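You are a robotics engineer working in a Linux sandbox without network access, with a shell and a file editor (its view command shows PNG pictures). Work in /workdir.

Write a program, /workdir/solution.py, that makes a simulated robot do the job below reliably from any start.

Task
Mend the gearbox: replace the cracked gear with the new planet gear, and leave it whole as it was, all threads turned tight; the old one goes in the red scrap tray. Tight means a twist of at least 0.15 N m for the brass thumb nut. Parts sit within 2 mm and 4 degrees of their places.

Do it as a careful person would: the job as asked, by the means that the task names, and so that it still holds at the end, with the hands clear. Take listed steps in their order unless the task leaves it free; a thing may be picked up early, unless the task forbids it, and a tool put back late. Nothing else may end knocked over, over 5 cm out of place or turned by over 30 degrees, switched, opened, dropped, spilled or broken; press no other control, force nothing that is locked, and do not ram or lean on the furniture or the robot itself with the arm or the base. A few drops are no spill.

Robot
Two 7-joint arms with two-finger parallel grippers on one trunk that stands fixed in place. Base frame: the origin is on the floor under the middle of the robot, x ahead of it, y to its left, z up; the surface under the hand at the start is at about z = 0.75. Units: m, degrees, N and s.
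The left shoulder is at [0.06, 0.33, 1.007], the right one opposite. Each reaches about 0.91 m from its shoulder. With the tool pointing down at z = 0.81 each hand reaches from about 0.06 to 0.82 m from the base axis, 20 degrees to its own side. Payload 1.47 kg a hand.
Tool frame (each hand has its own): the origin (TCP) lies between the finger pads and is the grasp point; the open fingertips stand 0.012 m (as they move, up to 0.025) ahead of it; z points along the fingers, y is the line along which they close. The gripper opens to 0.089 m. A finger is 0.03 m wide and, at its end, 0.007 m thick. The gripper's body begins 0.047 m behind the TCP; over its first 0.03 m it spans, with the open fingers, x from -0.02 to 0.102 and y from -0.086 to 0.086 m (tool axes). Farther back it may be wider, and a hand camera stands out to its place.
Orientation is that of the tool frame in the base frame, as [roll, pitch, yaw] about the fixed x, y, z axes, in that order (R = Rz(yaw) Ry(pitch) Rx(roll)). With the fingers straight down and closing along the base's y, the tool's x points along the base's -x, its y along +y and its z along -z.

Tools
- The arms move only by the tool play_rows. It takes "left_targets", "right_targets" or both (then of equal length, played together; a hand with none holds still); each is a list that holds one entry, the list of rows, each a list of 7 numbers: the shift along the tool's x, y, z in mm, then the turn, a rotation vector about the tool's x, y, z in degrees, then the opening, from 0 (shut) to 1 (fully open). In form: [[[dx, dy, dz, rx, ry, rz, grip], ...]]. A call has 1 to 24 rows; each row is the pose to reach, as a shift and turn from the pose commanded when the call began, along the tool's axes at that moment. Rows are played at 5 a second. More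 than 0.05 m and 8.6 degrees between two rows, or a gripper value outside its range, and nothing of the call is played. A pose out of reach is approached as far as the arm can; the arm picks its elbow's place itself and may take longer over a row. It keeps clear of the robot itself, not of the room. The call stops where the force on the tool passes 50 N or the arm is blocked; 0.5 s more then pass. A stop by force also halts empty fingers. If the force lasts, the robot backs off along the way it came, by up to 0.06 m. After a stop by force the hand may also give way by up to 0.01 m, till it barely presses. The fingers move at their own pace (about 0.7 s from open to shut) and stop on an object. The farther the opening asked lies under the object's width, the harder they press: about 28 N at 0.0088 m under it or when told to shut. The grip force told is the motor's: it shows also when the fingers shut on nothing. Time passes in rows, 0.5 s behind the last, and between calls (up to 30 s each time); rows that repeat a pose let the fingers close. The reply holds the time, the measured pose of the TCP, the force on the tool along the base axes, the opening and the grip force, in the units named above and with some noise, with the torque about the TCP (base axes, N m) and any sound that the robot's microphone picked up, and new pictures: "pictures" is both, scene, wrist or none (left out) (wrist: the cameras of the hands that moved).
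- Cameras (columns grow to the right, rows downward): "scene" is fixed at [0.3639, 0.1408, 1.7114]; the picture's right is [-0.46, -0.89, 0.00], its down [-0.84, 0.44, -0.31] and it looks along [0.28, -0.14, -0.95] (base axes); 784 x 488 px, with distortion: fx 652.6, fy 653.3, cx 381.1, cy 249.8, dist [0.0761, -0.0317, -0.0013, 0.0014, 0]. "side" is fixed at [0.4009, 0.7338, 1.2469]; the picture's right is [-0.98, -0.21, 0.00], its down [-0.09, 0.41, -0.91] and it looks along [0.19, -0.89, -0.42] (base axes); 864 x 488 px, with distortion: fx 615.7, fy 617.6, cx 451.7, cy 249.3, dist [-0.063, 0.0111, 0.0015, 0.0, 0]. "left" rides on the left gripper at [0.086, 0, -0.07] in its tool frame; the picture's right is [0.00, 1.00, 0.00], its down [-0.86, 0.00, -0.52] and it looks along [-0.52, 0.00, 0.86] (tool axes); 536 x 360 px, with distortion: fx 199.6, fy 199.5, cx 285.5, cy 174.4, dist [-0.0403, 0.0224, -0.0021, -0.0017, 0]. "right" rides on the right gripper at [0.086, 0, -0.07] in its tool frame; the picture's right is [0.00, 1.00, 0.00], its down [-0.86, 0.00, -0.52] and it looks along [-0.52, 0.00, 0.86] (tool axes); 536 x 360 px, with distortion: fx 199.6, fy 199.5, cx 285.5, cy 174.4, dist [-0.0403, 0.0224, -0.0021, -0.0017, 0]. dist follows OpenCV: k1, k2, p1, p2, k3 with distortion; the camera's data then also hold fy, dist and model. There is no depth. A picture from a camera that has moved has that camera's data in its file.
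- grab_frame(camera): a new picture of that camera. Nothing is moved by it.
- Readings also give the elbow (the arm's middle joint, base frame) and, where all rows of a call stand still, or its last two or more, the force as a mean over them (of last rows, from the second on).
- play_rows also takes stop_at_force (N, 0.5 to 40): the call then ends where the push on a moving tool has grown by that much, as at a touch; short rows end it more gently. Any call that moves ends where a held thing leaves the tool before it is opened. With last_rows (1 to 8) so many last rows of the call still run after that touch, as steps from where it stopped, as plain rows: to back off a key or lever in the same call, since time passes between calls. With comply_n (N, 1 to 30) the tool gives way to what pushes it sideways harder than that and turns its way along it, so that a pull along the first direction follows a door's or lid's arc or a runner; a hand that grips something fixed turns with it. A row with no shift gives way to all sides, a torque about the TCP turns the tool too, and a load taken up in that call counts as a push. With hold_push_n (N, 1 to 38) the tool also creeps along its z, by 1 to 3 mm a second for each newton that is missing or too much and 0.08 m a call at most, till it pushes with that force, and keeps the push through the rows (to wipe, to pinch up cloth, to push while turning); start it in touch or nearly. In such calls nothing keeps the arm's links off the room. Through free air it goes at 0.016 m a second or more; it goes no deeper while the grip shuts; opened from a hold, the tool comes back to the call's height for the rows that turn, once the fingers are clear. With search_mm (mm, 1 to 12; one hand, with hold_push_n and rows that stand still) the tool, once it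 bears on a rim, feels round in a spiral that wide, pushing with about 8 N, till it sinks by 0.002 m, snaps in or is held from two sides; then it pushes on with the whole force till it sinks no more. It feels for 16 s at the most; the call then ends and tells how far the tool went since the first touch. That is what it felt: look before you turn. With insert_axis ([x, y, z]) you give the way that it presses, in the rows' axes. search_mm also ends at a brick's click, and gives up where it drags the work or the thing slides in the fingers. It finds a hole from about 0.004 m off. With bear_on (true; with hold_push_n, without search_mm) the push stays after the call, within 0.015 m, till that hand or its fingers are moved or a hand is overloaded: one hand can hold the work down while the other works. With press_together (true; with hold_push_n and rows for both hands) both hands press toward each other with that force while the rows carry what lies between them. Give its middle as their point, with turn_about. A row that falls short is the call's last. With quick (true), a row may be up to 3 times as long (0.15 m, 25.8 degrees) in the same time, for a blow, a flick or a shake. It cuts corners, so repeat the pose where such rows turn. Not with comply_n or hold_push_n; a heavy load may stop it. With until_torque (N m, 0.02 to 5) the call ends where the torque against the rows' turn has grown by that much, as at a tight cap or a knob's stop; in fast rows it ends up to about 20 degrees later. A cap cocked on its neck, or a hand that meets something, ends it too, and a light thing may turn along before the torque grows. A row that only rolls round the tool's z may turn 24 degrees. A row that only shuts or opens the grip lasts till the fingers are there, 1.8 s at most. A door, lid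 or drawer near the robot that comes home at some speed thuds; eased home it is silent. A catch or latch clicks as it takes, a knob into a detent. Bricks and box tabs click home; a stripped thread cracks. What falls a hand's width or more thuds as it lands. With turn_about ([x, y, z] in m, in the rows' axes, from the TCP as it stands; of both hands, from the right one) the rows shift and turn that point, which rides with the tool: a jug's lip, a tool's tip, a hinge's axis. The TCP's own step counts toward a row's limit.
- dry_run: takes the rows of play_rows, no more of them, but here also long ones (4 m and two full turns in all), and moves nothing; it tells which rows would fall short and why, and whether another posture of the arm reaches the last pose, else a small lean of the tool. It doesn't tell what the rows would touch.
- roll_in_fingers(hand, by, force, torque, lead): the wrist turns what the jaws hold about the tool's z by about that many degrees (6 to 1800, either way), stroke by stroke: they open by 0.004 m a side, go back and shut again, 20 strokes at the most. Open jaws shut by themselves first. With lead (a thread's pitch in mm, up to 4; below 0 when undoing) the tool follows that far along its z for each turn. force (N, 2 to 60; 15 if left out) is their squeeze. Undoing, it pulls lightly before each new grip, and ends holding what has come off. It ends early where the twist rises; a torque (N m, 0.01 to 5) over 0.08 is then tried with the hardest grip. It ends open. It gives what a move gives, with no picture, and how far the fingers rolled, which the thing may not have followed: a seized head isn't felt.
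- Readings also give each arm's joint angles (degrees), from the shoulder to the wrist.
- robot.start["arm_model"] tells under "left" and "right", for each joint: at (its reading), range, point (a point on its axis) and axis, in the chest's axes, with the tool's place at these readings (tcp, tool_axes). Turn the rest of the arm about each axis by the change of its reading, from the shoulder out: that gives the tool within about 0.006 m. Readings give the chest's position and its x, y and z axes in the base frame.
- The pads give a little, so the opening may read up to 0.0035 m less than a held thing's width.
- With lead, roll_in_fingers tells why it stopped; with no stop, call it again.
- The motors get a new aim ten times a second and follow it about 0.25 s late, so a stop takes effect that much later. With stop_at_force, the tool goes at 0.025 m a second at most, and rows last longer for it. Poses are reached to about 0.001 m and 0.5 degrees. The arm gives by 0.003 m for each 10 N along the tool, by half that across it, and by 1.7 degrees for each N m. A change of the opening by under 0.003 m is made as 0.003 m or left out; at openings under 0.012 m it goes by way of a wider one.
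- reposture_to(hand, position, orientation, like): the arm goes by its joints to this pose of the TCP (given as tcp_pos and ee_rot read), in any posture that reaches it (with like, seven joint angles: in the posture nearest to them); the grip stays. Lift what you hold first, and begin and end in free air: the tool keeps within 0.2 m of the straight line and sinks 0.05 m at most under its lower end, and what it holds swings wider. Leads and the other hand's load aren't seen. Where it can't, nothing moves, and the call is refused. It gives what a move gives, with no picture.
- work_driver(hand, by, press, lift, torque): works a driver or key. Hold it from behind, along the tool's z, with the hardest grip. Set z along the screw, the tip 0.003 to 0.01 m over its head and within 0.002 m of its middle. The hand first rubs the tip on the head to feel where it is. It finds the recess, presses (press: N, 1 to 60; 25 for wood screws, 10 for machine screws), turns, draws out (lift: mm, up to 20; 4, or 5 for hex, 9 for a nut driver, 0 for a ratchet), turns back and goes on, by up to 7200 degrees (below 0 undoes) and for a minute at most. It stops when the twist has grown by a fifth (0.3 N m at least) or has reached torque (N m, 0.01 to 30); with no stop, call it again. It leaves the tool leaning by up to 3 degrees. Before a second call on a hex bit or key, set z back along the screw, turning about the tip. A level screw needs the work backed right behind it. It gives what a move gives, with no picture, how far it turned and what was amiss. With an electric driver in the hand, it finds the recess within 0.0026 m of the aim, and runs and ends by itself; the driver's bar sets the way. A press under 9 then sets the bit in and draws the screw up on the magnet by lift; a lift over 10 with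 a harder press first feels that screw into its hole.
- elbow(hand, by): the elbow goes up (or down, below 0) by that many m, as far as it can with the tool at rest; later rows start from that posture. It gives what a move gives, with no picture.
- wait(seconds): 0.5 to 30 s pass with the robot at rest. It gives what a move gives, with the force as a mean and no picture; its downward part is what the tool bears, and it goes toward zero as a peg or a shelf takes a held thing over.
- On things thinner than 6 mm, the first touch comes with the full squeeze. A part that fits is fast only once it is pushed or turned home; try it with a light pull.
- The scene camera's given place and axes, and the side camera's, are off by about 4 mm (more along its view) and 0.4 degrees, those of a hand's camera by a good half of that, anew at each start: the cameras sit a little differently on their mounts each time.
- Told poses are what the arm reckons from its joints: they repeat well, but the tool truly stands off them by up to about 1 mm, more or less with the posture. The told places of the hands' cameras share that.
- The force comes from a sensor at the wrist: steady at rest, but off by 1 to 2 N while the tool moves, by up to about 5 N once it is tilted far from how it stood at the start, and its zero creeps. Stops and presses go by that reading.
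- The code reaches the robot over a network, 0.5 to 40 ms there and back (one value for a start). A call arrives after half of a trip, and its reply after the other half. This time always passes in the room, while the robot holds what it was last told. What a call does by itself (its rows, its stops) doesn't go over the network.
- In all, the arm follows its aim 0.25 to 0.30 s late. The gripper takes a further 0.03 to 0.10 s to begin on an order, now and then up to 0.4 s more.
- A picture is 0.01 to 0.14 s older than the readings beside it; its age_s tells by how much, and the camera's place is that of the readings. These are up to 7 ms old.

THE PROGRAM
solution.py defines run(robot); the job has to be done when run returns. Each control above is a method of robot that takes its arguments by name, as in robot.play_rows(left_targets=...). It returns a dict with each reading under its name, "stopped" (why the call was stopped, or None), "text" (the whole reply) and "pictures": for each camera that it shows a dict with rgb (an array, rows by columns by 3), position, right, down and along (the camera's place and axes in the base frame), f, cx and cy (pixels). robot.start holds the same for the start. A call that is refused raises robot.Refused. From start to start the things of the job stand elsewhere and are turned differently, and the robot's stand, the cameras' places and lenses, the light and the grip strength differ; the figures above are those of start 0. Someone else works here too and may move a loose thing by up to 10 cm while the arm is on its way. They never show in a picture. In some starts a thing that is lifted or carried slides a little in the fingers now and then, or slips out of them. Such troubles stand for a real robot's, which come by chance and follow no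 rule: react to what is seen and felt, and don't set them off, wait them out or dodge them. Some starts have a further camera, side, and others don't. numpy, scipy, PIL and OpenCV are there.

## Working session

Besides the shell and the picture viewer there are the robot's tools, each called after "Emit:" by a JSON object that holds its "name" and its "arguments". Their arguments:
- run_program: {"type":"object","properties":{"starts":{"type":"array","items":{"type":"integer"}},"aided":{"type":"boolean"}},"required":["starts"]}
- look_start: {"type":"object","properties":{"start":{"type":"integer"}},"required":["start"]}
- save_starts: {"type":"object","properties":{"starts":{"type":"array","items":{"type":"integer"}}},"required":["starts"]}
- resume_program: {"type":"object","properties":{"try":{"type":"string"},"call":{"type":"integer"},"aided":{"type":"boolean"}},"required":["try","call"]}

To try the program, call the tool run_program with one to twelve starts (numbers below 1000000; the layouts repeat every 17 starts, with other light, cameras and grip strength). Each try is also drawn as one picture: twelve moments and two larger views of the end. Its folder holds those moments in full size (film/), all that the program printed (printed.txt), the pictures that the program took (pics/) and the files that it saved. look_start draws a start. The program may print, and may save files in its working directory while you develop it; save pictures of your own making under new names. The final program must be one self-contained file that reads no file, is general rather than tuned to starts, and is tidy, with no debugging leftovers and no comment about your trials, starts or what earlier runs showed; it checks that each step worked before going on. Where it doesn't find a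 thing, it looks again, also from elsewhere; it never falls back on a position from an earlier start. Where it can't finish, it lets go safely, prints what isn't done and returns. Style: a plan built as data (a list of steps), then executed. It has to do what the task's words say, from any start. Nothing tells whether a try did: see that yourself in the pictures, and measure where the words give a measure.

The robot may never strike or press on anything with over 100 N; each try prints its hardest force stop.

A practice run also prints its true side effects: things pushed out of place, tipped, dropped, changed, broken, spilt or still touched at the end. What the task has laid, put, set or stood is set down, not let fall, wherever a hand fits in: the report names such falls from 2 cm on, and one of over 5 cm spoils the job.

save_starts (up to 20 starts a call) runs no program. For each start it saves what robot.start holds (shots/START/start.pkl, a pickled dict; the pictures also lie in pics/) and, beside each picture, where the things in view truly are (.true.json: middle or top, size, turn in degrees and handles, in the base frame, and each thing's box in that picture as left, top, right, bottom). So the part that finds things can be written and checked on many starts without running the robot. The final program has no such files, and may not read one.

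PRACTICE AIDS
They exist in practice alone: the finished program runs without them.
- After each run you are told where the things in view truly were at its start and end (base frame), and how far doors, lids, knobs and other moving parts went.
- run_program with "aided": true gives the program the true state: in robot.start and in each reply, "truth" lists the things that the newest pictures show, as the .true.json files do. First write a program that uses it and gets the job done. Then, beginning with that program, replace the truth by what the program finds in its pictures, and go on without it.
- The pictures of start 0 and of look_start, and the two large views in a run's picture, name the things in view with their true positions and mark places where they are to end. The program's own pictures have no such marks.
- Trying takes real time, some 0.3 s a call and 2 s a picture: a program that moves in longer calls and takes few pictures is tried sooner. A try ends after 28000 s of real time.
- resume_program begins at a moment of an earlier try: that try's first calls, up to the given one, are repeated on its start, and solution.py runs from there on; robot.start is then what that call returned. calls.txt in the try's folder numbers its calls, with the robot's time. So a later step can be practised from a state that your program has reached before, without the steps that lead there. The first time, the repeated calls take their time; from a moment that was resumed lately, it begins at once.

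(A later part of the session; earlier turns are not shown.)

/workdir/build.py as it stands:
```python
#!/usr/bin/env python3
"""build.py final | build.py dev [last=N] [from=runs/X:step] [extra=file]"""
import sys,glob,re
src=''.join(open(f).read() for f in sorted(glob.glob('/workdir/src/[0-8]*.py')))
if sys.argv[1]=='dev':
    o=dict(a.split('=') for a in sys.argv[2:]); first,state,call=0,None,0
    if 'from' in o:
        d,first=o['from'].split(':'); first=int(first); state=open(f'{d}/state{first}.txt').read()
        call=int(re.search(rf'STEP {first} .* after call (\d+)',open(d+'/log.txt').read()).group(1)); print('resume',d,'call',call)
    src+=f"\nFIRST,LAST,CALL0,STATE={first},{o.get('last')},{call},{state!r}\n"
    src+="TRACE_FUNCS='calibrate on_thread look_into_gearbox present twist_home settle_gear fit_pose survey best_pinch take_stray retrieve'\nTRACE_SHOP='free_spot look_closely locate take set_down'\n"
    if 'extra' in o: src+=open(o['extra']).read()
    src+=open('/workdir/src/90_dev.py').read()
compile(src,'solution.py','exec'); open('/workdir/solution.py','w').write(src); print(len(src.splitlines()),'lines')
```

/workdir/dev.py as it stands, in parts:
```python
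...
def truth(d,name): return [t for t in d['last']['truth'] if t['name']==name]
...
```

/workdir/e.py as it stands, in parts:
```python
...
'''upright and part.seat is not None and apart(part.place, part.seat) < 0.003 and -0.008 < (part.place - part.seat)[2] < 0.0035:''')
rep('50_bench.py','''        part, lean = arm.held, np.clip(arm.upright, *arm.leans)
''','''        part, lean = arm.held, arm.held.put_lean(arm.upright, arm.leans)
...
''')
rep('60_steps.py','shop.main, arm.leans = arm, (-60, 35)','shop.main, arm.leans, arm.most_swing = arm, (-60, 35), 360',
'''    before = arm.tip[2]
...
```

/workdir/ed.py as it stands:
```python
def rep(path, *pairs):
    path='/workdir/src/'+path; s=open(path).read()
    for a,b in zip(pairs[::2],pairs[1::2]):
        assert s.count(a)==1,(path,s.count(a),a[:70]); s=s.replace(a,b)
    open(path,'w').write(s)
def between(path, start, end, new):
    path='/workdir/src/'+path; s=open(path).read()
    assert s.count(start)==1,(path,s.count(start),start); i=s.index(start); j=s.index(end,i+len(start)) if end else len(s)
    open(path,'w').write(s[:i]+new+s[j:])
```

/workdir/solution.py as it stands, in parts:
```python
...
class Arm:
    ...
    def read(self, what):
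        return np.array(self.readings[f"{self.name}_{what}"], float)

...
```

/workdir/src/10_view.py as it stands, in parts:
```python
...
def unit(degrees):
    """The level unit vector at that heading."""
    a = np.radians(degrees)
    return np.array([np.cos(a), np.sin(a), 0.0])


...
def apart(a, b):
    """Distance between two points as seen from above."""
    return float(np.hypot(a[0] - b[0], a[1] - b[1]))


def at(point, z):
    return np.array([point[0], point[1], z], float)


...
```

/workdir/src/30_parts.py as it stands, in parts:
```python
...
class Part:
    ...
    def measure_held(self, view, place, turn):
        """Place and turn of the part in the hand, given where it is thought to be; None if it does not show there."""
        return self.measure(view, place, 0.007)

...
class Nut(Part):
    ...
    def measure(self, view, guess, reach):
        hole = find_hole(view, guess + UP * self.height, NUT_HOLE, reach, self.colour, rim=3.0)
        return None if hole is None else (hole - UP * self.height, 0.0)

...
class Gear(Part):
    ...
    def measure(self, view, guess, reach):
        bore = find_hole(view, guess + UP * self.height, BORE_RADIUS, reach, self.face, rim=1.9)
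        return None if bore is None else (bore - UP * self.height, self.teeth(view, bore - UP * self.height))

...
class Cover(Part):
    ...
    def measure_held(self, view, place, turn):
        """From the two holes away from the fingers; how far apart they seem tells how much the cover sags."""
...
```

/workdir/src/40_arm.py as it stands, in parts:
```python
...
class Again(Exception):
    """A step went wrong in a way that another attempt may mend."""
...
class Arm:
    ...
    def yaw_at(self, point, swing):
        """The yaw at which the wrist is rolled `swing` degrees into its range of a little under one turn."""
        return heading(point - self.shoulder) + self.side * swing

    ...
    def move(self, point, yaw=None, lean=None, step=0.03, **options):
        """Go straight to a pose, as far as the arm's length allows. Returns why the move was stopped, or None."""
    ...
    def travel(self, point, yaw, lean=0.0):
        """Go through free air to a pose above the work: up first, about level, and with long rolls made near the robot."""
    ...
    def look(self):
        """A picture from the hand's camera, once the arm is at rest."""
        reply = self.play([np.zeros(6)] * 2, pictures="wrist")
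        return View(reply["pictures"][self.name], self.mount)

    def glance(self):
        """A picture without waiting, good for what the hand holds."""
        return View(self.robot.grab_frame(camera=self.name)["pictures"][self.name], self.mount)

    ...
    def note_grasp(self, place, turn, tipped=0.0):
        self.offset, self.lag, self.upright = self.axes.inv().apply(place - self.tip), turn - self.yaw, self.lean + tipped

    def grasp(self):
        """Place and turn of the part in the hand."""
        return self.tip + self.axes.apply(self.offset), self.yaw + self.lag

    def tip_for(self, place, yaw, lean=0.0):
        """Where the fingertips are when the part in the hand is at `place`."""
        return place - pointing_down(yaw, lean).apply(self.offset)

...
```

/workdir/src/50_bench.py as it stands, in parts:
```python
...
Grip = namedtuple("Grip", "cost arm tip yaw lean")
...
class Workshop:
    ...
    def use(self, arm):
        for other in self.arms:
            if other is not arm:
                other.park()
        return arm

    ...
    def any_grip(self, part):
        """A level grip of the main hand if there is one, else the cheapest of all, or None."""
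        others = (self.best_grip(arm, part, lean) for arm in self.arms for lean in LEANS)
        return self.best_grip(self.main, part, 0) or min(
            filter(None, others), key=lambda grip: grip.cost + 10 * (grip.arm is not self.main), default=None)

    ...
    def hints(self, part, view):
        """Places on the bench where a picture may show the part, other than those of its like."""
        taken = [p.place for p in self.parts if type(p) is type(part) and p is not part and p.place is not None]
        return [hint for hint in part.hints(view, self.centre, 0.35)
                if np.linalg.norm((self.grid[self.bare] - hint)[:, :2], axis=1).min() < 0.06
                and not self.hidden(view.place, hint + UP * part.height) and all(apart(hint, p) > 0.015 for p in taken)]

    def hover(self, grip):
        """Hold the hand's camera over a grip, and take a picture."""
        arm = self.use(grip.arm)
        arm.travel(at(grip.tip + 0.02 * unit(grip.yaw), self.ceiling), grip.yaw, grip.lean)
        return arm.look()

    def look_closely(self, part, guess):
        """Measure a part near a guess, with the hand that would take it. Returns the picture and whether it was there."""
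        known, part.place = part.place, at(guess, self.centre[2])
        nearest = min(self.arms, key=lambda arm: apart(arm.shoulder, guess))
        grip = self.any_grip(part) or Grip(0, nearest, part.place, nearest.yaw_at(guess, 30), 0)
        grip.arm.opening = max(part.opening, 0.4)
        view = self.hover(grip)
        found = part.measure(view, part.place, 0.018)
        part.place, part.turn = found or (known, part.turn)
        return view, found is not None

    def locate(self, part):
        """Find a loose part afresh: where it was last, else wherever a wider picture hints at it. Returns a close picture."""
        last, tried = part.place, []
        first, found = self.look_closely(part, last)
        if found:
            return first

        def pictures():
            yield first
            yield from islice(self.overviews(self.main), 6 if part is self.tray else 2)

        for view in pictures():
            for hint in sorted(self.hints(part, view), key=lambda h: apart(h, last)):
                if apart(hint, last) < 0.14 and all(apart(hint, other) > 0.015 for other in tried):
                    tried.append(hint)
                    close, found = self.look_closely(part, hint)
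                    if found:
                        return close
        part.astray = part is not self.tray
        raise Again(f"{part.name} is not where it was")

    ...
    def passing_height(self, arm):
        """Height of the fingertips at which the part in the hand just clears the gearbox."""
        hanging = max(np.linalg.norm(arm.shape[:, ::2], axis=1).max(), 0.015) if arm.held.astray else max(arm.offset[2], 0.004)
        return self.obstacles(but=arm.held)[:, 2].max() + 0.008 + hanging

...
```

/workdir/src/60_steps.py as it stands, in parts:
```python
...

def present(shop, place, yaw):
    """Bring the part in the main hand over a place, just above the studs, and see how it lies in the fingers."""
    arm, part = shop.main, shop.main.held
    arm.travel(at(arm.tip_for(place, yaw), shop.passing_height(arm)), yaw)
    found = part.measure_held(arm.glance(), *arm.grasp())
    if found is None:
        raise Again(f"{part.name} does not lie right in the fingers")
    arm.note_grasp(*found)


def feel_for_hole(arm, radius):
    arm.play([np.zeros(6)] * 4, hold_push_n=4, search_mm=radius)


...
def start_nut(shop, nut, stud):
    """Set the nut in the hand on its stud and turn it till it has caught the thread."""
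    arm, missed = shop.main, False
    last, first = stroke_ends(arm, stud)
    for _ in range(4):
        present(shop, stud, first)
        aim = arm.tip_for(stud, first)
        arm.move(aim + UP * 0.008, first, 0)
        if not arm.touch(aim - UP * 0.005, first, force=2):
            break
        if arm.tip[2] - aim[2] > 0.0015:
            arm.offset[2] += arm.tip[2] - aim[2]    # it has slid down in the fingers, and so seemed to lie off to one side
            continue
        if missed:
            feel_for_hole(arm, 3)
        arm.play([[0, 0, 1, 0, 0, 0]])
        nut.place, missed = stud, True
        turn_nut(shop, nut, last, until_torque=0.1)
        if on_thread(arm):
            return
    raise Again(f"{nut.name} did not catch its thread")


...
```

```bash
cd /workdir && sed -n 556,572p runs/020_start27/log.txt | sed -E 's/truth sun.*(brass t \[[^]]*\] [^;]*;) (brass t \[[^]]*\] [^;]*;) (brass t \[[^]]*\] [^;]*;).*/\3/; s/ j\[[^]]*\]//; s/ the commanded.*//' | cut -c1-220; for f in runs/020_start*/log.txt; do echo $f $(awk '/STEP 12/,/STEP 15/' $f | grep -c "present(") $(grep -c search_mm $f); done | tr '\n' ';'; grep -h -B3 -A3 "search_mm" runs/020_start2[06]/log.txt | grep '#' | sed -E 's/ j\[[^]]*\]//; s/ the commanded.*//' | cut -c1-330
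```

```text
  measure_held(third nut,pic400,[570.7   4.1 854.1],13.1) = ([569.6   5.3 854.1],0) [0.0s]
  present(,[570.7   3.5 834.8],303.4) = None [0.1s]
    #401 t653 play l n1 [-1.7, 0.2, 11.7, -0.0, 0.0, -0.0, 0.0] -> [571.5, 3.2, 869.9] [-179.8, 0.1, 123.3] F[-0.6, 0.2, -0.1] T0.01 w22.3 
    #402 t655 play l n13 [0.0, -0.0, 12.9, -0.0, 0.0, -0.0, 0.0] -> [572.2, 3.3, 864.5] [-179.8, 0.1, 123.3] F[-0.7, 0.1, 0.6] T0.02 w22.3 stop_at_force=2 || stopped in row 9 (left hand): the force on the tool changed by
    #403 t656 play l n1 [-0.0, -0.2, -18.3, -0.2, -0.0, -0.0, 0.0] -> [571.8, 3.5, 882.9] [179.9, 0.1, 123.3] F[-0.9, 0.0, 0.0] T0.0 w22.3 
    #404 t657 play l n1 [0.2, -0.7, 0.0, 0.0, 0.1, -0.1, 0.0] -> [570.9, 3.2, 882.9] [179.8, 0.1, 123.3] F[-0.6, 0.1, 0.0] T0.02 w22.3 
    #405 t657 grab  camera=left || taken
      brass t [571, 2, 858] -68/1;
  measure(third nut,pic405,[570.4   3.6 853.2],0.007) = ([569.9   4.1 853.2],0) [0.0s]
  measure_held(third nut,pic405,[570.4   3.6 853.2],0) = ([569.9   4.1 853.2],0) [0.0s]
  present(,[570.7   3.5 834.8],303.4) = None [0.1s]
    #406 t658 play l n1 [-0.7, 0.1, 10.3, 0.0, 0.0, -0.0, 0.0] -> [571.2, 2.7, 872.7] [179.8, 0.1, 123.4] F[-0.8, 0.1, -0.2] T0.02 w22.3 
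    #407 t660 play l n14 [-0.1, 0.1, 13.0, 0.0, 0.0, -0.0, 0.0] -> [571.4, 2.7, 867.7] [179.8, 0.1, 123.4] F[-0.6, 0.0, 0.6] T0.02 w22.3 stop_at_force=2 || stopped in row 8 (left hand): the force on the tool changed by a
    #408 t661 play l n1 [-0.0, 0.2, -18.3, 0.2, 0.0, -0.0, 0.0] -> [571.3, 2.5, 886.6] [179.9, -0.1, 123.5] F[-0.6, 0.3, 0.4] T0.01 w0.0  || stopped in row 1 (left hand): the held thing left the tool;
  present(,[570.7   3.5 834.8],303.4) !! Again('the third nut slipped out of the fingers')
PRINT trying again: the third nut slipped out of the fingers
    #409 t662 play l n1 [0.0, 0.0, -3.2, 0.1, 0.0, -0.0, 0.0] -> [571.0, 2.2, 889.8] [179.9, -0.1, 123.5] F[-0.7, 0.1, 0.0] T0.0 w0.0 stop_at_force=15
runs/020_start18/log.txt 5 2;runs/020_start19/log.txt 3 0;runs/020_start20/log.txt 3 1;runs/020_start21/log.txt 3 1;runs/020_start22/log.txt 3 1;runs/020_start23/log.txt 4 0;runs/020_start24/log.txt 7 0;runs/020_start25/log.txt 3 0;runs/020_start26/log.txt 3 1;runs/020_start27/log.txt 5 1;runs/020_start28/log.txt 5 1;runs/020_start29/log.txt 4 1;    #244 t393 play l n1 [-1.6, 0.6, -0.4, -0.0, -0.0, 0.1, 0.0] -> [572.7, 103.6, 878.9] [180.0, 0.0, -59.9] F[-0.1, 0.6, 0.3] T0.01 w18.0 
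    #245 t395 play l n2 [0.0, 0.1, 17.4, -0.0, -0.0, 0.0, 0.0] -> [572.0, 103.9, 860.8] [180.0, 0.1, -59.9] F[0.0, 0.5, 0.3] T0.01 w18.0 stop_at_force=6
    #246 t397 play l n14 [-0.3, 0.0, 14.2, -0.0, -0.0, -0.0, 0.0] -> [572.6, 103.1, 855.7] [180.0, 0.0, -59.9] F[0.9, -0.5, -0.1] T0.01 w18.0 stop_at_force=2.5 || stopped in row 7 (left hand): the force on the tool changed by as much as was asked;
    #247 t418 play l n4 [0.0, 0.0, 0.0, 0.0, 0.0, 0.0, 0.0] -> [573.1, 102.7, 837.3] [180.0, 0.5, -59.4] F[-4.6, -2.2, 6.4] T0.05 w18.0 hold_push_n=4 search_mm=2 || the left tool went since the first touch: [0.0006, -0.0002, -0.0007]
    #248 t419 play l n4 [-0.2, 0.0, 3.8, 0.0, 0.5, 0.6, 0.0] -> [572.9, 102.8, 837.3] [-180.0, 0.4, -59.6] F[-0.3, 0.6, 1.1] T0.01 w18.0 stop_at_force=2.5 || stopped in row 3 (left hand): the force on the tool changed by as much as was asked;
    #249 t420 play l n1 [0.0, 0.0, 0.0, 0.0, 0.0, 0.0, 0.3] -> [572.9, 102.8, 837.2] [-180.0, 0.4, -59.6] F[-0.1, 0.4, 0.3] T0.01 w28.8 
    #250 t421 play l n7 [-0.1, -0.0, 6.1, -0.0, 0.4, -0.0, 0.3] -> [573.3, 102.7, 836.2] [-180.0, 0.4, -59.6] F[-0.2, 0.4, 0.9] T0.0 w28.8 stop_at_force=2.5 || stopped in row 5 (left hand): the force on the tool changed by as much as was asked;
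    #262 t420 play l n1 [0.9, -0.4, 2.0, 0.0, -0.0, 0.1, 0.0] -> [612.0, 80.0, 869.4] [179.9, -0.1, 179.8] F[-0.1, -0.8, 0.0] T0.0 w16.8 
    #263 t423 play l n23 [0.1, 0.1, 23.4, 0.0, -0.0, -0.0, 0.0] -> [611.8, 80.4, 861.3] [179.9, -0.1, 179.9] F[-0.1, -0.7, -0.1] T0.0 w16.8 stop_at_force=2.5 || stopped in row 10 (left hand): the force on the tool changed by as much as was asked;
    #264 t428 play l n4 [0.0, 0.0, 0.0, 0.0, 0.0, 0.0, 0.0] -> [610.9, 80.7, 849.7] [180.0, 0.5, -180.0] F[1.3, -0.6, 0.3] T0.0 w16.8 hold_push_n=4 search_mm=3 || the left tool went since the first touch: [-0.001, 0.0003, -0.0001] | stopped in row 4 (left hand): it sank and bears again, or is held from two sides;
    #265 t429 play l n4 [-0.2, -0.0, 3.1, 0.0, 0.5, 0.1, 0.0] -> [610.9, 80.6, 849.7] [180.0, 0.4, -180.0] F[0.6, -0.6, 0.6] T-0.01 w16.8 stop_at_force=2.5 || stopped in row 3 (left hand): the force on the tool changed by as much as was asked;
    #266 t430 play l n1 [0.0, 0.0, 0.0, 0.0, 0.0, 0.0, 0.3] -> [610.9, 80.7, 849.6] [180.0, 0.4, -180.0] F[0.0, -0.5, 0.0] T0.0 w26.8 
    #267 t431 play l n1 [-0.2, 0.1, -25.7, 0.0, -0.0, 0.0, 0.3] -> [610.4, 81.6, 875.4] [179.9, 0.3, 180.0] F[-0.2, -0.5, 0.5] T-0.01 w26.8 
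```

```bash
cd /workdir && export OMP_NUM_THREADS=1 && python3 - <<'E'
from ed import *
between('60_steps.py','def present(shop, place, yaw):','def feel_for_hole','''def study_grasp(arm):
    """See how the part in the hand lies in the fingers."""
    found = arm.held.measure_held(arm.glance(), *arm.grasp())
    if found is None:
        raise Again(f"{arm.held.name} does not lie right in the fingers")
    arm.note_grasp(*found)


def present(shop, place, yaw):
    """Bring the part in the main hand over a place, just above the studs, and take a last look at it."""
    arm = shop.main
    arm.travel(at(arm.tip_for(place, yaw), shop.passing_height(arm)), yaw)
    study_grasp(arm)


''')
rep('60_steps.py','''            arm.offset[2] += arm.tip[2] - aim[2]    # it has slid down in the fingers, and so seemed to lie off to one side
            continue
''','''            arm.offset[2] += arm.tip[2] - aim[2]    # it has slid down in the fingers, and so seemed to lie off to one side
            study_grasp(arm)
            arm.move(arm.tip_for(stud, first), first, 0)
''')
rep('50_bench.py','''        """Places on the bench where a picture may show the part, other than those of its like."""
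        taken = [p.place for p in self.parts if type(p) is type(part) and p is not part and p.place is not None]
''','''        """Places on the bench where a picture may show the part, other than those of the nuts and gears that are known."""
        others = [p for p in (*self.nuts, self.new_gear, self.old_gear) if p is not part and part is not self.tray]
        taken = [p.place for p in others if p.place is not None]
''')
between('50_bench.py','    def hover(self, grip):','    def locate(self, part):','''    def look_closely(self, part, guess):
        """Measure a part near a guess, with the hand that would take it. Returns the picture and whether it was there."""
        known, part.place = part.place, at(guess, self.centre[2])
        nearest = min(self.arms, key=lambda arm: apart(arm.shoulder, guess))
        _, arm, tip, yaw, lean = self.any_grip(part) or Grip(0, nearest, part.place, nearest.yaw_at(guess, 30), 0)
        guess, part.place = part.place, known
        self.use(arm).opening = max(part.opening, 0.4)
        for ahead in (0.02, -0.03):
            arm.travel(at(tip + ahead * unit(yaw), self.ceiling), yaw, lean)
            view = arm.look()
            found = part.measure(view, guess, 0.018)
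            if found:
                part.place, part.turn = found
                break
        return view, found is not None

''')
E
grep -n "hover" src/*.py; sed -n '/def locate/,/raise Again/p' src/50_bench.py
```

```text
    def locate(self, part):
        """Find a loose part afresh: where it was last, else wherever a wider picture hints at it. Returns a close picture."""
        last, tried = part.place, []
        first, found = self.look_closely(part, last)
        if found:
            return first

        def pictures():
            yield first
            yield from islice(self.overviews(self.main), 6 if part is self.tray else 2)

        for view in pictures():
            for hint in sorted(self.hints(part, view), key=lambda h: apart(h, last)):
                if apart(hint, last) < 0.14 and all(apart(hint, other) > 0.015 for other in tried):
                    tried.append(hint)
                    close, found = self.look_closely(part, hint)
                    if found:
                        return close
        part.astray = part is not self.tray
        raise Again(f"{part.name} is not where it was")
```

```bash
cd /workdir && sed -i 's/on_thread look_into_gearbox present/on_thread study_grasp present/' build.py && ./build.py dev && python3 -c "
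import ast;ast.parse(open('solution.py').read())" && python3 -m pyflakes solution.py 2>/dev/null | head
```

```text
1919 lines
```

Emit:
{"name": "run_program", "arguments": {"starts": [30,31,32,33,34,35,38,41,24,27], "aided": true}}

```text
start 30: the program ran to its end; ended at 1135 s after 551 calls; force stops 0; side effects: none; picture: runs/021_start30/film.png
truly, at the start (base frame, m): sun gear middle [0.586, -0.02, 0.811], turned -90.0 degrees; planet gear middle [0.616, -0.02, 0.811], turned 10.0 degrees; planet gear middle [0.426, -0.091, 0.76], turned 101.0 degrees; planet gear middle [0.571, -0.046, 0.811], turned -110.0 degrees; ring gear middle [0.586, -0.02, 0.811], turned -90.0 degrees; gearbox cover middle [0.586, -0.02, 0.826], turned -90.0 degrees; brass thumb nut middle [0.616, -0.02, 0.837], turned -90.0 degrees; brass thumb nut middle [0.571, 0.006, 0.837], turned -90.0 degrees; brass thumb nut middle [0.571, -0.046, 0.837], turned -90.0 degrees; cracked gear middle [0.571, 0.006, 0.811], turned 130.0 degrees; scrap top [0.543, 0.101, 0.756], turned -17.0 degrees; red scrap tray middle [0.543, 0.101, 0.763], turned -17.0 degrees; nozzle case middle [0.471, 0.315, 0.773], turned -90.0 degrees; glue stick middle [0.561, 0.315, 0.793], turned -90.0 degrees; grease pot middle [0.471, 0.395, 0.771], turned -90.0 degrees; cleaner bottle middle [0.561, 0.395, 0.8], turned -90.0 degrees
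truly, at the end (base frame, m): sun gear middle [0.586, -0.02, 0.811], turned -127.0 degrees; planet gear middle [0.616, -0.02, 0.811], turned 34.0 degrees; planet gear middle [0.571, 0.006, 0.811], turned 135.0 degrees; planet gear middle [0.571, -0.046, 0.811], turned -88.0 degrees; ring gear middle [0.588, -0.012, 0.817], turned -90.0 degrees; gearbox cover middle [0.387, 0.01, 0.754], turned -104.0 degrees; brass thumb nut middle [0.646, 0.1, 0.759], turned -89.0 degrees; brass thumb nut middle [0.436, 0.1, 0.757], turned -64.0 degrees; brass thumb nut middle [0.485, -0.12, 0.759], turned -77.0 degrees; cracked gear middle [0.544, 0.1, 0.766], turned -95.0 degrees; scrap top [0.543, 0.101, 0.756], turned -17.0 degrees; nozzle case middle [0.471, 0.315, 0.773], turned -90.0 degrees; glue stick middle [0.561, 0.315, 0.793], turned -90.0 degrees; grease pot middle [0.471, 0.395, 0.771], turned -90.0 degrees; cleaner bottle middle [0.561, 0.395, 0.8], turned -90.0 degrees
trying again: the cover does not go down on the studs
trying again: the cover does not go down on the studs
trying again: the cover does not go down on the studs
trying again: the cover does not go down on the studs
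trying again: the cover does not go down on the studs
trying again: the cover does not go down on the studs
trying again: the cover does not go down on the studs
trying again: the cover does not go down on the studs
stopped: the cover does not go down on the studs; not done: put the cover back, screw on nut 1 and tighten it,
t=1135 calls=551 right elbow min -0.4442

start 31: the program ran to its end; ended at 847 s after 486 calls; force stops 0; side effects: none; picture: runs/021_start31/film.png
truly, at the start (base frame, m): sun gear middle [0.686, 0.08, 0.811], turned -90.0 degrees; planet gear middle [0.716, 0.08, 0.811], turned 10.0 degrees; planet gear middle [0.641, 0.215, 0.762], turned 39.0 degrees; planet gear middle [0.671, 0.054, 0.811], turned -110.0 degrees; ring gear middle [0.686, 0.08, 0.811], turned -90.0 degrees; gearbox cover middle [0.686, 0.08, 0.826], turned -90.0 degrees; brass thumb nut middle [0.716, 0.08, 0.837], turned -90.0 degrees; brass thumb nut middle [0.671, 0.106, 0.837], turned -90.0 degrees; brass thumb nut middle [0.671, 0.054, 0.837], turned -90.0 degrees; cracked gear middle [0.671, 0.106, 0.811], turned 130.0 degrees; scrap top [0.683, -0.119, 0.756], turned 150.0 degrees; red scrap tray middle [0.683, -0.119, 0.763], turned 150.0 degrees; nozzle case middle [0.571, 0.415, 0.773], turned -90.0 degrees; glue stick middle [0.661, 0.415, 0.793], turned -90.0 degrees; grease pot middle [0.571, 0.495, 0.771], turned -90.0 degrees
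truly, at the end (base frame, m): sun gear middle [0.686, 0.08, 0.811], turned -87.0 degrees; planet gear middle [0.716, 0.08, 0.811], turned 11.0 degrees; planet gear middle [0.671, 0.106, 0.811], turned 27.0 degrees; planet gear middle [0.671, 0.054, 0.811], turned -113.0 degrees; ring gear middle [0.686, 0.081, 0.811], turned -90.0 degrees; gearbox cover middle [0.686, 0.08, 0.826], turned -90.0 degrees; brass thumb nut middle [0.716, 0.08, 0.837], turned -26.0 degrees; brass thumb nut middle [0.671, 0.106, 0.837], turned -40.0 degrees; brass thumb nut middle [0.671, 0.054, 0.837], turned -26.0 degrees; cracked gear middle [0.676, -0.117, 0.766], turned 30.0 degrees; scrap top [0.683, -0.119, 0.756], turned 150.0 degrees; nozzle case middle [0.571, 0.415, 0.773], turned -90.0 degrees
trying again: the second nut slipped out of the fingers
the gearbox is mended
t=847 calls=486 right elbow min -0.365

start 32: the program ran to its end; ended at 785 s after 463 calls; force stops 0; side effects: none; picture: runs/021_start32/film.png
truly, at the start (base frame, m): sun gear middle [0.586, 0.08, 0.811], turned -90.0 degrees; planet gear middle [0.616, 0.08, 0.811], turned 10.0 degrees; planet gear middle [0.532, -0.181, 0.762], turned -137.0 degrees; planet gear middle [0.571, 0.054, 0.811], turned -110.0 degrees; ring gear middle [0.586, 0.08, 0.811], turned -90.0 degrees; gearbox cover middle [0.586, 0.08, 0.826], turned -90.0 degrees; brass thumb nut middle [0.616, 0.08, 0.837], turned -90.0 degrees; brass thumb nut middle [0.571, 0.106, 0.837], turned -90.0 degrees; brass thumb nut middle [0.571, 0.054, 0.837], turned -90.0 degrees; cracked gear middle [0.571, 0.106, 0.811], turned 130.0 degrees; scrap top [0.705, -0.014, 0.756], turned -99.0 degrees; nozzle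 case middle [0.471, 0.415, 0.773], turned -90.0 degrees; glue stick middle [0.561, 0.415, 0.793], turned -90.0 degrees; grease pot middle [0.471, 0.495, 0.771], turned -90.0 degrees; cleaner bottle middle [0.561, 0.495, 0.8], turned -90.0 degrees
truly, at the end (base frame, m): sun gear middle [0.586, 0.08, 0.811], turned -90.0 degrees; planet gear middle [0.616, 0.08, 0.811], turned 10.0 degrees; planet gear middle [0.571, 0.106, 0.811], turned -110.0 degrees; planet gear middle [0.571, 0.054, 0.811], turned -110.0 degrees; ring gear middle [0.586, 0.08, 0.811], turned -90.0 degrees; gearbox cover middle [0.586, 0.08, 0.826], turned -90.0 degrees; brass thumb nut middle [0.616, 0.08, 0.837], turned -36.0 degrees; brass thumb nut middle [0.571, 0.106, 0.837], turned -39.0 degrees; brass thumb nut middle [0.571, 0.054, 0.837], turned -30.0 degrees; cracked gear middle [0.703, -0.017, 0.766], turned 121.0 degrees; scrap top [0.705, -0.014, 0.756], turned -99.0 degrees; nozzle case middle [0.471, 0.415, 0.773], turned -90.0 degrees; glue stick middle [0.561, 0.415, 0.793], turned -90.0 degrees; grease pot middle [0.471, 0.495, 0.771], turned -90.0 degrees; cleaner bottle middle [0.561, 0.495, 0.8], turned -90.0 degrees
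the gearbox is mended
t=785 calls=463 right elbow min -0.3731

start 33: the program ran to its end; ended at 1614 s after 866 calls; force stops 0; side effects: none; picture: runs/021_start33/film.png
truly, at the start (base frame, m): sun gear middle [0.586, 0.08, 0.811], turned -90.0 degrees; planet gear middle [0.616, 0.08, 0.811], turned 10.0 degrees; planet gear middle [0.534, -0.052, 0.762], turned -134.0 degrees; planet gear middle [0.571, 0.054, 0.811], turned -110.0 degrees; ring gear middle [0.586, 0.08, 0.811], turned -90.0 degrees; gearbox cover middle [0.586, 0.08, 0.826], turned -90.0 degrees; brass thumb nut middle [0.616, 0.08, 0.837], turned -90.0 degrees; brass thumb nut middle [0.571, 0.106, 0.837], turned -90.0 degrees; brass thumb nut middle [0.571, 0.054, 0.837], turned -90.0 degrees; cracked gear middle [0.571, 0.106, 0.811], turned 130.0 degrees; scrap top [0.636, -0.097, 0.756], turned -8.0 degrees; red scrap tray middle [0.636, -0.097, 0.763], turned -8.0 degrees; nozzle case middle [0.471, 0.415, 0.773], turned -90.0 degrees; glue stick middle [0.561, 0.415, 0.793], turned -90.0 degrees; grease pot middle [0.471, 0.495, 0.771], turned -90.0 degrees; cleaner bottle middle [0.561, 0.495, 0.8], turned -90.0 degrees
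truly, at the end (base frame, m): sun gear middle [0.586, 0.08, 0.811], turned -90.0 degrees; planet gear middle [0.616, 0.08, 0.811], turned 10.0 degrees; planet gear middle [0.571, 0.106, 0.811], turned -110.0 degrees; planet gear middle [0.571, 0.054, 0.811], turned -110.0 degrees; ring gear middle [0.586, 0.08, 0.811], turned -90.0 degrees; gearbox cover middle [0.586, 0.08, 0.826], turned -90.0 degrees; brass thumb nut middle [0.616, 0.08, 0.837], turned -7.0 degrees; brass thumb nut middle [0.571, 0.106, 0.837], turned -66.0 degrees; brass thumb nut middle [0.571, 0.054, 0.837], turned -28.0 degrees; cracked gear middle [0.637, -0.101, 0.766], turned -105.0 degrees; scrap top [0.636, -0.097, 0.756], turned -9.0 degrees; glue stick middle [0.561, 0.415, 0.793], turned -90.0 degrees; cleaner bottle middle [0.561, 0.495, 0.8], turned -90.0 degrees
trying again: the second nut slipped out of the fingers
trying again: the fingers did not get hold of the second nut
trying again: the second nut slipped out of the fingers
the gearbox is mended
t=1614 calls=866 right elbow min -0.3369

start 34: the program ran to its end; ended at 803 s after 472 calls; force stops 0; side effects: none; picture: runs/021_start34/film.png
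truly, at the start (base frame, m): sun gear middle [0.586, 0.03, 0.811], turned -90.0 degrees; planet gear middle [0.616, 0.03, 0.811], turned 10.0 degrees; planet gear middle [0.583, 0.2, 0.762], turned 28.0 degrees; planet gear middle [0.571, 0.004, 0.811], turned -110.0 degrees; ring gear middle [0.586, 0.03, 0.811], turned -90.0 degrees; gearbox cover middle [0.586, 0.03, 0.826], turned -90.0 degrees; brass thumb nut middle [0.616, 0.03, 0.837], turned -90.0 degrees; brass thumb nut middle [0.571, 0.056, 0.837], turned -90.0 degrees; brass thumb nut middle [0.571, 0.004, 0.837], turned -90.0 degrees; cracked gear middle [0.571, 0.056, 0.811], turned 130.0 degrees; scrap top [0.693, -0.154, 0.756], turned 91.0 degrees; nozzle case middle [0.471, 0.365, 0.773], turned -90.0 degrees; glue stick middle [0.561, 0.365, 0.793], turned -90.0 degrees; grease pot middle [0.471, 0.445, 0.771], turned -90.0 degrees; cleaner bottle middle [0.561, 0.445, 0.8], turned -90.0 degrees; red scrap tray middle [0.693, -0.154, 0.763], turned 91.0 degrees
truly, at the end (base frame, m): sun gear middle [0.586, 0.03, 0.811], turned -90.0 degrees; planet gear middle [0.616, 0.03, 0.811], turned 10.0 degrees; planet gear middle [0.571, 0.056, 0.811], turned 11.0 degrees; planet gear middle [0.571, 0.004, 0.811], turned -110.0 degrees; ring gear middle [0.586, 0.03, 0.811], turned -90.0 degrees; gearbox cover middle [0.586, 0.03, 0.826], turned -90.0 degrees; brass thumb nut middle [0.616, 0.03, 0.837], turned -7.0 degrees; brass thumb nut middle [0.571, 0.056, 0.837], turned -33.0 degrees; brass thumb nut middle [0.571, 0.004, 0.837], turned -21.0 degrees; cracked gear middle [0.689, -0.153, 0.766], turned 99.0 degrees; scrap top [0.693, -0.154, 0.756], turned 91.0 degrees; nozzle case middle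 [0.471, 0.365, 0.773], turned -90.0 degrees; glue stick middle [0.561, 0.365, 0.793], turned -90.0 degrees; cleaner bottle middle [0.561, 0.445, 0.8], turned -90.0 degrees
the gearbox is mended
t=803 calls=472 right elbow min -0.4169

start 35: the program ran to its end; ended at 823 s after 481 calls; force stops 0; side effects: none; picture: runs/021_start35/film.png
truly, at the start (base frame, m): sun gear middle [0.586, 0.08, 0.811], turned -90.0 degrees; planet gear middle [0.616, 0.08, 0.811], turned 10.0 degrees; planet gear middle [0.497, 0.144, 0.762], turned 4.0 degrees; planet gear middle [0.571, 0.054, 0.811], turned -110.0 degrees; ring gear middle [0.586, 0.08, 0.811], turned -90.0 degrees; gearbox cover middle [0.586, 0.08, 0.826], turned -90.0 degrees; brass thumb nut middle [0.616, 0.08, 0.837], turned -90.0 degrees; brass thumb nut middle [0.571, 0.106, 0.837], turned -90.0 degrees; brass thumb nut middle [0.571, 0.054, 0.837], turned -90.0 degrees; cracked gear middle [0.571, 0.106, 0.811], turned 130.0 degrees; scrap top [0.699, -0.052, 0.756], turned 94.0 degrees; nozzle case middle [0.471, 0.415, 0.773], turned -90.0 degrees
truly, at the end (base frame, m): sun gear middle [0.586, 0.08, 0.811], turned -90.0 degrees; planet gear middle [0.616, 0.08, 0.811], turned 10.0 degrees; planet gear middle [0.571, 0.106, 0.811], turned 131.0 degrees; planet gear middle [0.571, 0.054, 0.811], turned -110.0 degrees; ring gear middle [0.586, 0.08, 0.811], turned -90.0 degrees; gearbox cover middle [0.586, 0.08, 0.826], turned -90.0 degrees; brass thumb nut middle [0.616, 0.08, 0.837], turned -6.0 degrees; brass thumb nut middle [0.571, 0.106, 0.837], turned -42.0 degrees; brass thumb nut middle [0.571, 0.054, 0.837], turned -84.0 degrees; cracked gear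 middle [0.698, -0.052, 0.766], turned 91.0 degrees; scrap top [0.699, -0.052, 0.756], turned 94.0 degrees; nozzle case middle [0.471, 0.415, 0.773], turned -90.0 degrees; glue stick middle [0.561, 0.415, 0.793], turned -90.0 degrees; cleaner bottle middle [0.561, 0.495, 0.8], turned -90.0 degrees
the gearbox is mended
t=823 calls=481 right elbow min -0.374

start 38: the program ran to its end; ended at 934 s after 522 calls; force stops 0; side effects: none; picture: runs/021_start38/film.png
truly, at the start (base frame, m): sun gear middle [0.636, -0.02, 0.811], turned -90.0 degrees; planet gear middle [0.666, -0.02, 0.811], turned 10.0 degrees; planet gear middle [0.585, -0.099, 0.762], turned 173.0 degrees; planet gear middle [0.621, -0.046, 0.811], turned -110.0 degrees; ring gear middle [0.636, -0.02, 0.811], turned -90.0 degrees; gearbox cover middle [0.636, -0.02, 0.826], turned -90.0 degrees; brass thumb nut middle [0.666, -0.02, 0.837], turned -90.0 degrees; brass thumb nut middle [0.621, 0.006, 0.837], turned -90.0 degrees; brass thumb nut middle [0.621, -0.046, 0.837], turned -90.0 degrees; cracked gear middle [0.621, 0.006, 0.811], turned 130.0 degrees; scrap top [0.766, -0.19, 0.756], turned -90.0 degrees; nozzle case middle [0.521, 0.315, 0.773], turned -90.0 degrees; glue stick middle [0.611, 0.315, 0.793], turned -90.0 degrees; grease pot middle [0.521, 0.395, 0.771], turned -90.0 degrees; cleaner bottle middle [0.611, 0.395, 0.8], turned -90.0 degrees
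truly, at the end (base frame, m): sun gear middle [0.636, -0.02, 0.811], turned -90.0 degrees; planet gear middle [0.666, -0.02, 0.811], turned 10.0 degrees; planet gear middle [0.621, 0.006, 0.811], turned -112.0 degrees; planet gear middle [0.621, -0.046, 0.811], turned -111.0 degrees; ring gear middle [0.636, -0.019, 0.811], turned -90.0 degrees; gearbox cover middle [0.636, -0.02, 0.826], turned -90.0 degrees; brass thumb nut middle [0.666, -0.02, 0.837], turned -11.0 degrees; brass thumb nut middle [0.621, 0.006, 0.837], turned -19.0 degrees; brass thumb nut middle [0.467, -0.031, 0.757], turned 156.0 degrees; cracked gear middle [0.764, -0.189, 0.766], turned 91.0 degrees; scrap top [0.766, -0.19, 0.756], turned -90.0 degrees; red scrap tray middle [0.766, -0.19, 0.763], turned -90.0 degrees; nozzle case middle [0.521, 0.315, 0.773], turned -90.0 degrees; glue stick middle [0.611, 0.315, 0.793], turned -90.0 degrees
trying again: the cover slipped out of the fingers
trying again: the third nut slipped out of the fingers
stopped: row 1 steps farther than a row can; nothing moved; not done: screw on nut 3 and tighten it, look the 
t=934 calls=519 right elbow min -0.4731

start 41: the program ran to its end; ended at 818 s after 489 calls; force stops 0; side effects: none; picture: runs/021_start41/film.png
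truly, at the start (base frame, m): sun gear middle [0.636, 0.03, 0.811], turned -90.0 degrees; planet gear middle [0.666, 0.03, 0.811], turned 10.0 degrees; planet gear middle [0.749, -0.088, 0.762], turned -171.0 degrees; planet gear middle [0.621, 0.004, 0.811], turned -110.0 degrees; ring gear middle [0.636, 0.03, 0.811], turned -90.0 degrees; gearbox cover middle [0.636, 0.03, 0.826], turned -90.0 degrees; brass thumb nut middle [0.666, 0.03, 0.837], turned -90.0 degrees; brass thumb nut middle [0.621, 0.056, 0.837], turned -90.0 degrees; brass thumb nut middle [0.621, 0.004, 0.837], turned -90.0 degrees; cracked gear middle [0.621, 0.056, 0.811], turned 130.0 degrees; scrap top [0.62, -0.134, 0.756], turned 148.0 degrees; nozzle case middle [0.521, 0.365, 0.773], turned -90.0 degrees; glue stick middle [0.611, 0.365, 0.793], turned -90.0 degrees; grease pot middle [0.521, 0.445, 0.771], turned -90.0 degrees; red scrap tray middle [0.62, -0.134, 0.763], turned 148.0 degrees; cleaner bottle middle [0.611, 0.445, 0.8], turned -90.0 degrees
truly, at the end (base frame, m): sun gear middle [0.636, 0.03, 0.811], turned -90.0 degrees; planet gear middle [0.666, 0.03, 0.811], turned 10.0 degrees; planet gear middle [0.621, 0.056, 0.811], turned -150.0 degrees; planet gear middle [0.621, 0.004, 0.811], turned -110.0 degrees; ring gear middle [0.636, 0.03, 0.811], turned -90.0 degrees; gearbox cover middle [0.636, 0.031, 0.826], turned -90.0 degrees; brass thumb nut middle [0.666, 0.03, 0.837], turned -14.0 degrees; brass thumb nut middle [0.621, 0.056, 0.837], turned -41.0 degrees; brass thumb nut middle [0.621, 0.004, 0.837], turned -28.0 degrees; cracked gear middle [0.617, -0.133, 0.766], turned 10.0 degrees; scrap top [0.62, -0.134, 0.756], turned 148.0 degrees; nozzle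 case middle [0.521, 0.365, 0.773], turned -90.0 degrees; glue stick middle [0.611, 0.365, 0.793], turned -90.0 degrees; grease pot middle [0.521, 0.445, 0.771], turned -90.0 degrees; cleaner bottle middle [0.611, 0.445, 0.8], turned -90.0 degrees
the gearbox is mended
t=818 calls=489 right elbow min -0.418

start 24: the program ran to its end; ended at 812 s after 482 calls; force stops 0; side effects: none; picture: runs/021_start24/film.png
truly, at the start (base frame, m): sun gear middle [0.636, 0.03, 0.811], turned -90.0 degrees; planet gear middle [0.666, 0.03, 0.811], turned 10.0 degrees; planet gear middle [0.749, -0.088, 0.762], turned -171.0 degrees; planet gear middle [0.621, 0.004, 0.811], turned -110.0 degrees; ring gear middle [0.636, 0.03, 0.811], turned -90.0 degrees; gearbox cover middle [0.636, 0.03, 0.826], turned -90.0 degrees; brass thumb nut middle [0.666, 0.03, 0.837], turned -90.0 degrees; brass thumb nut middle [0.621, 0.056, 0.837], turned -90.0 degrees; brass thumb nut middle [0.621, 0.004, 0.837], turned -90.0 degrees; cracked gear middle [0.621, 0.056, 0.811], turned 130.0 degrees; scrap top [0.62, -0.134, 0.756], turned 148.0 degrees; nozzle case middle [0.521, 0.365, 0.773], turned -90.0 degrees; glue stick middle [0.611, 0.365, 0.793], turned -90.0 degrees; grease pot middle [0.521, 0.445, 0.771], turned -90.0 degrees; cleaner bottle middle [0.611, 0.445, 0.8], turned -90.0 degrees; red scrap tray middle [0.62, -0.134, 0.763], turned 148.0 degrees
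truly, at the end (base frame, m): sun gear middle [0.636, 0.03, 0.811], turned -90.0 degrees; planet gear middle [0.666, 0.03, 0.811], turned 10.0 degrees; planet gear middle [0.621, 0.056, 0.811], turned -150.0 degrees; planet gear middle [0.621, 0.004, 0.811], turned -110.0 degrees; ring gear middle [0.636, 0.03, 0.811], turned -90.0 degrees; gearbox cover middle [0.636, 0.03, 0.826], turned -90.0 degrees; brass thumb nut middle [0.666, 0.03, 0.837], turned -6.0 degrees; brass thumb nut middle [0.621, 0.056, 0.837], turned -22.0 degrees; brass thumb nut middle [0.621, 0.004, 0.837], turned -22.0 degrees; cracked gear middle [0.613, -0.133, 0.766], turned 5.0 degrees; scrap top [0.62, -0.134, 0.756], turned 148.0 degrees; glue stick middle [0.611, 0.365, 0.793], turned -90.0 degrees; cleaner bottle middle [0.611, 0.445, 0.8], turned -90.0 degrees
the gearbox is mended
t=812 calls=482 right elbow min -0.4178

start 27: the program ran to its end; ended at 753 s after 449 calls; force stops 0; side effects: none; picture: runs/021_start27/film.png
truly, at the start (base frame, m): sun gear middle [0.586, 0.03, 0.811], turned -90.0 degrees; planet gear middle [0.616, 0.03, 0.811], turned 10.0 degrees; planet gear middle [0.516, -0.05, 0.762], turned 154.0 degrees; planet gear middle [0.571, 0.004, 0.811], turned -110.0 degrees; ring gear middle [0.586, 0.03, 0.811], turned -90.0 degrees; gearbox cover middle [0.586, 0.03, 0.826], turned -90.0 degrees; brass thumb nut middle [0.616, 0.03, 0.837], turned -90.0 degrees; brass thumb nut middle [0.571, 0.056, 0.837], turned -90.0 degrees; brass thumb nut middle [0.571, 0.004, 0.837], turned -90.0 degrees; cracked gear middle [0.571, 0.056, 0.811], turned 130.0 degrees; scrap top [0.695, 0.026, 0.756], turned 145.0 degrees;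 nozzle case middle [0.471, 0.365, 0.773], turned -90.0 degrees; glue stick middle [0.561, 0.365, 0.793], turned -90.0 degrees; grease pot middle [0.471, 0.445, 0.771], turned -90.0 degrees; cleaner bottle middle [0.561, 0.445, 0.8], turned -90.0 degrees; red scrap tray middle [0.695, 0.026, 0.763], turned 145.0 degrees
truly, at the end (base frame, m): sun gear middle [0.586, 0.03, 0.811], turned -90.0 degrees; planet gear middle [0.616, 0.03, 0.811], turned 10.0 degrees; planet gear middle [0.571, 0.056, 0.811], turned -130.0 degrees; planet gear middle [0.571, 0.004, 0.811], turned -110.0 degrees; ring gear middle [0.586, 0.03, 0.811], turned -90.0 degrees; gearbox cover middle [0.586, 0.03, 0.826], turned -90.0 degrees; brass thumb nut middle [0.616, 0.03, 0.837], turned -10.0 degrees; brass thumb nut middle [0.571, 0.056, 0.837], turned -27.0 degrees; brass thumb nut middle [0.571, 0.004, 0.837], turned -23.0 degrees; cracked gear middle [0.696, 0.024, 0.766], turned 40.0 degrees; scrap top [0.695, 0.026, 0.756], turned 145.0 degrees; nozzle case middle [0.471, 0.365, 0.773], turned -90.0 degrees; glue stick middle [0.561, 0.365, 0.793], turned -90.0 degrees; grease pot middle [0.471, 0.445, 0.771], turned -90.0 degrees; cleaner bottle middle [0.561, 0.445, 0.8], turned -90.0 degrees
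the gearbox is mended
t=753 calls=449 right elbow min -0.4321
```

```bash
cd /workdir && cat > lg.sh <<'E'
#!/bin/bash
# lg.sh run from to [truthregex]
sed -n "$2,$3p" runs/$1/log.txt | sed -E "s/ play / /; s/ j\[[^]]*\]//; s/ the commanded.*//; s/\|\| stopped in row ([0-9]+) \(left hand\): the force.*/STOP\1/; s/^ +truth.*(${4:-ring ge} \[[^]]*\] [^;]*;).*/      T \1/; s/ \[[0-9.]+s\]$//; s/-0\.0/0/g; s/([ \[])0\.0/\10/g; s/, /,/g; s/^ +/ /" | cut -c1-${W:-190}
E
chmod +x lg.sh; grep -n "STEP" runs/021_start30/log.txt | sed -n 8,13p; grep -n -o "ring ge \[[^]]*\] [^;]*" runs/021_start30/log.txt | uniq -f2 | head; 
```

```text
267:STEP 7 take_off_cover[] after call 197 t324
284:STEP 8 find_cracked_gear[] after call 211 t354
290:STEP 9 scrap_cracked_gear[] after call 213 t358
322:STEP 10 fit_new_gear[] after call 232 t388
372:STEP 11 fit_cover[] after call 269 t441
8:ring ge [586, -20, 811] -90/0
377:ring ge [587, -12, 817] -87/6
414:ring ge [587, -12, 817] -88/6
474:ring ge [587, -12, 817] -89/6
655:ring ge [588, -12, 817] -89/6
716:ring ge [588, -12, 817] -90/6
```

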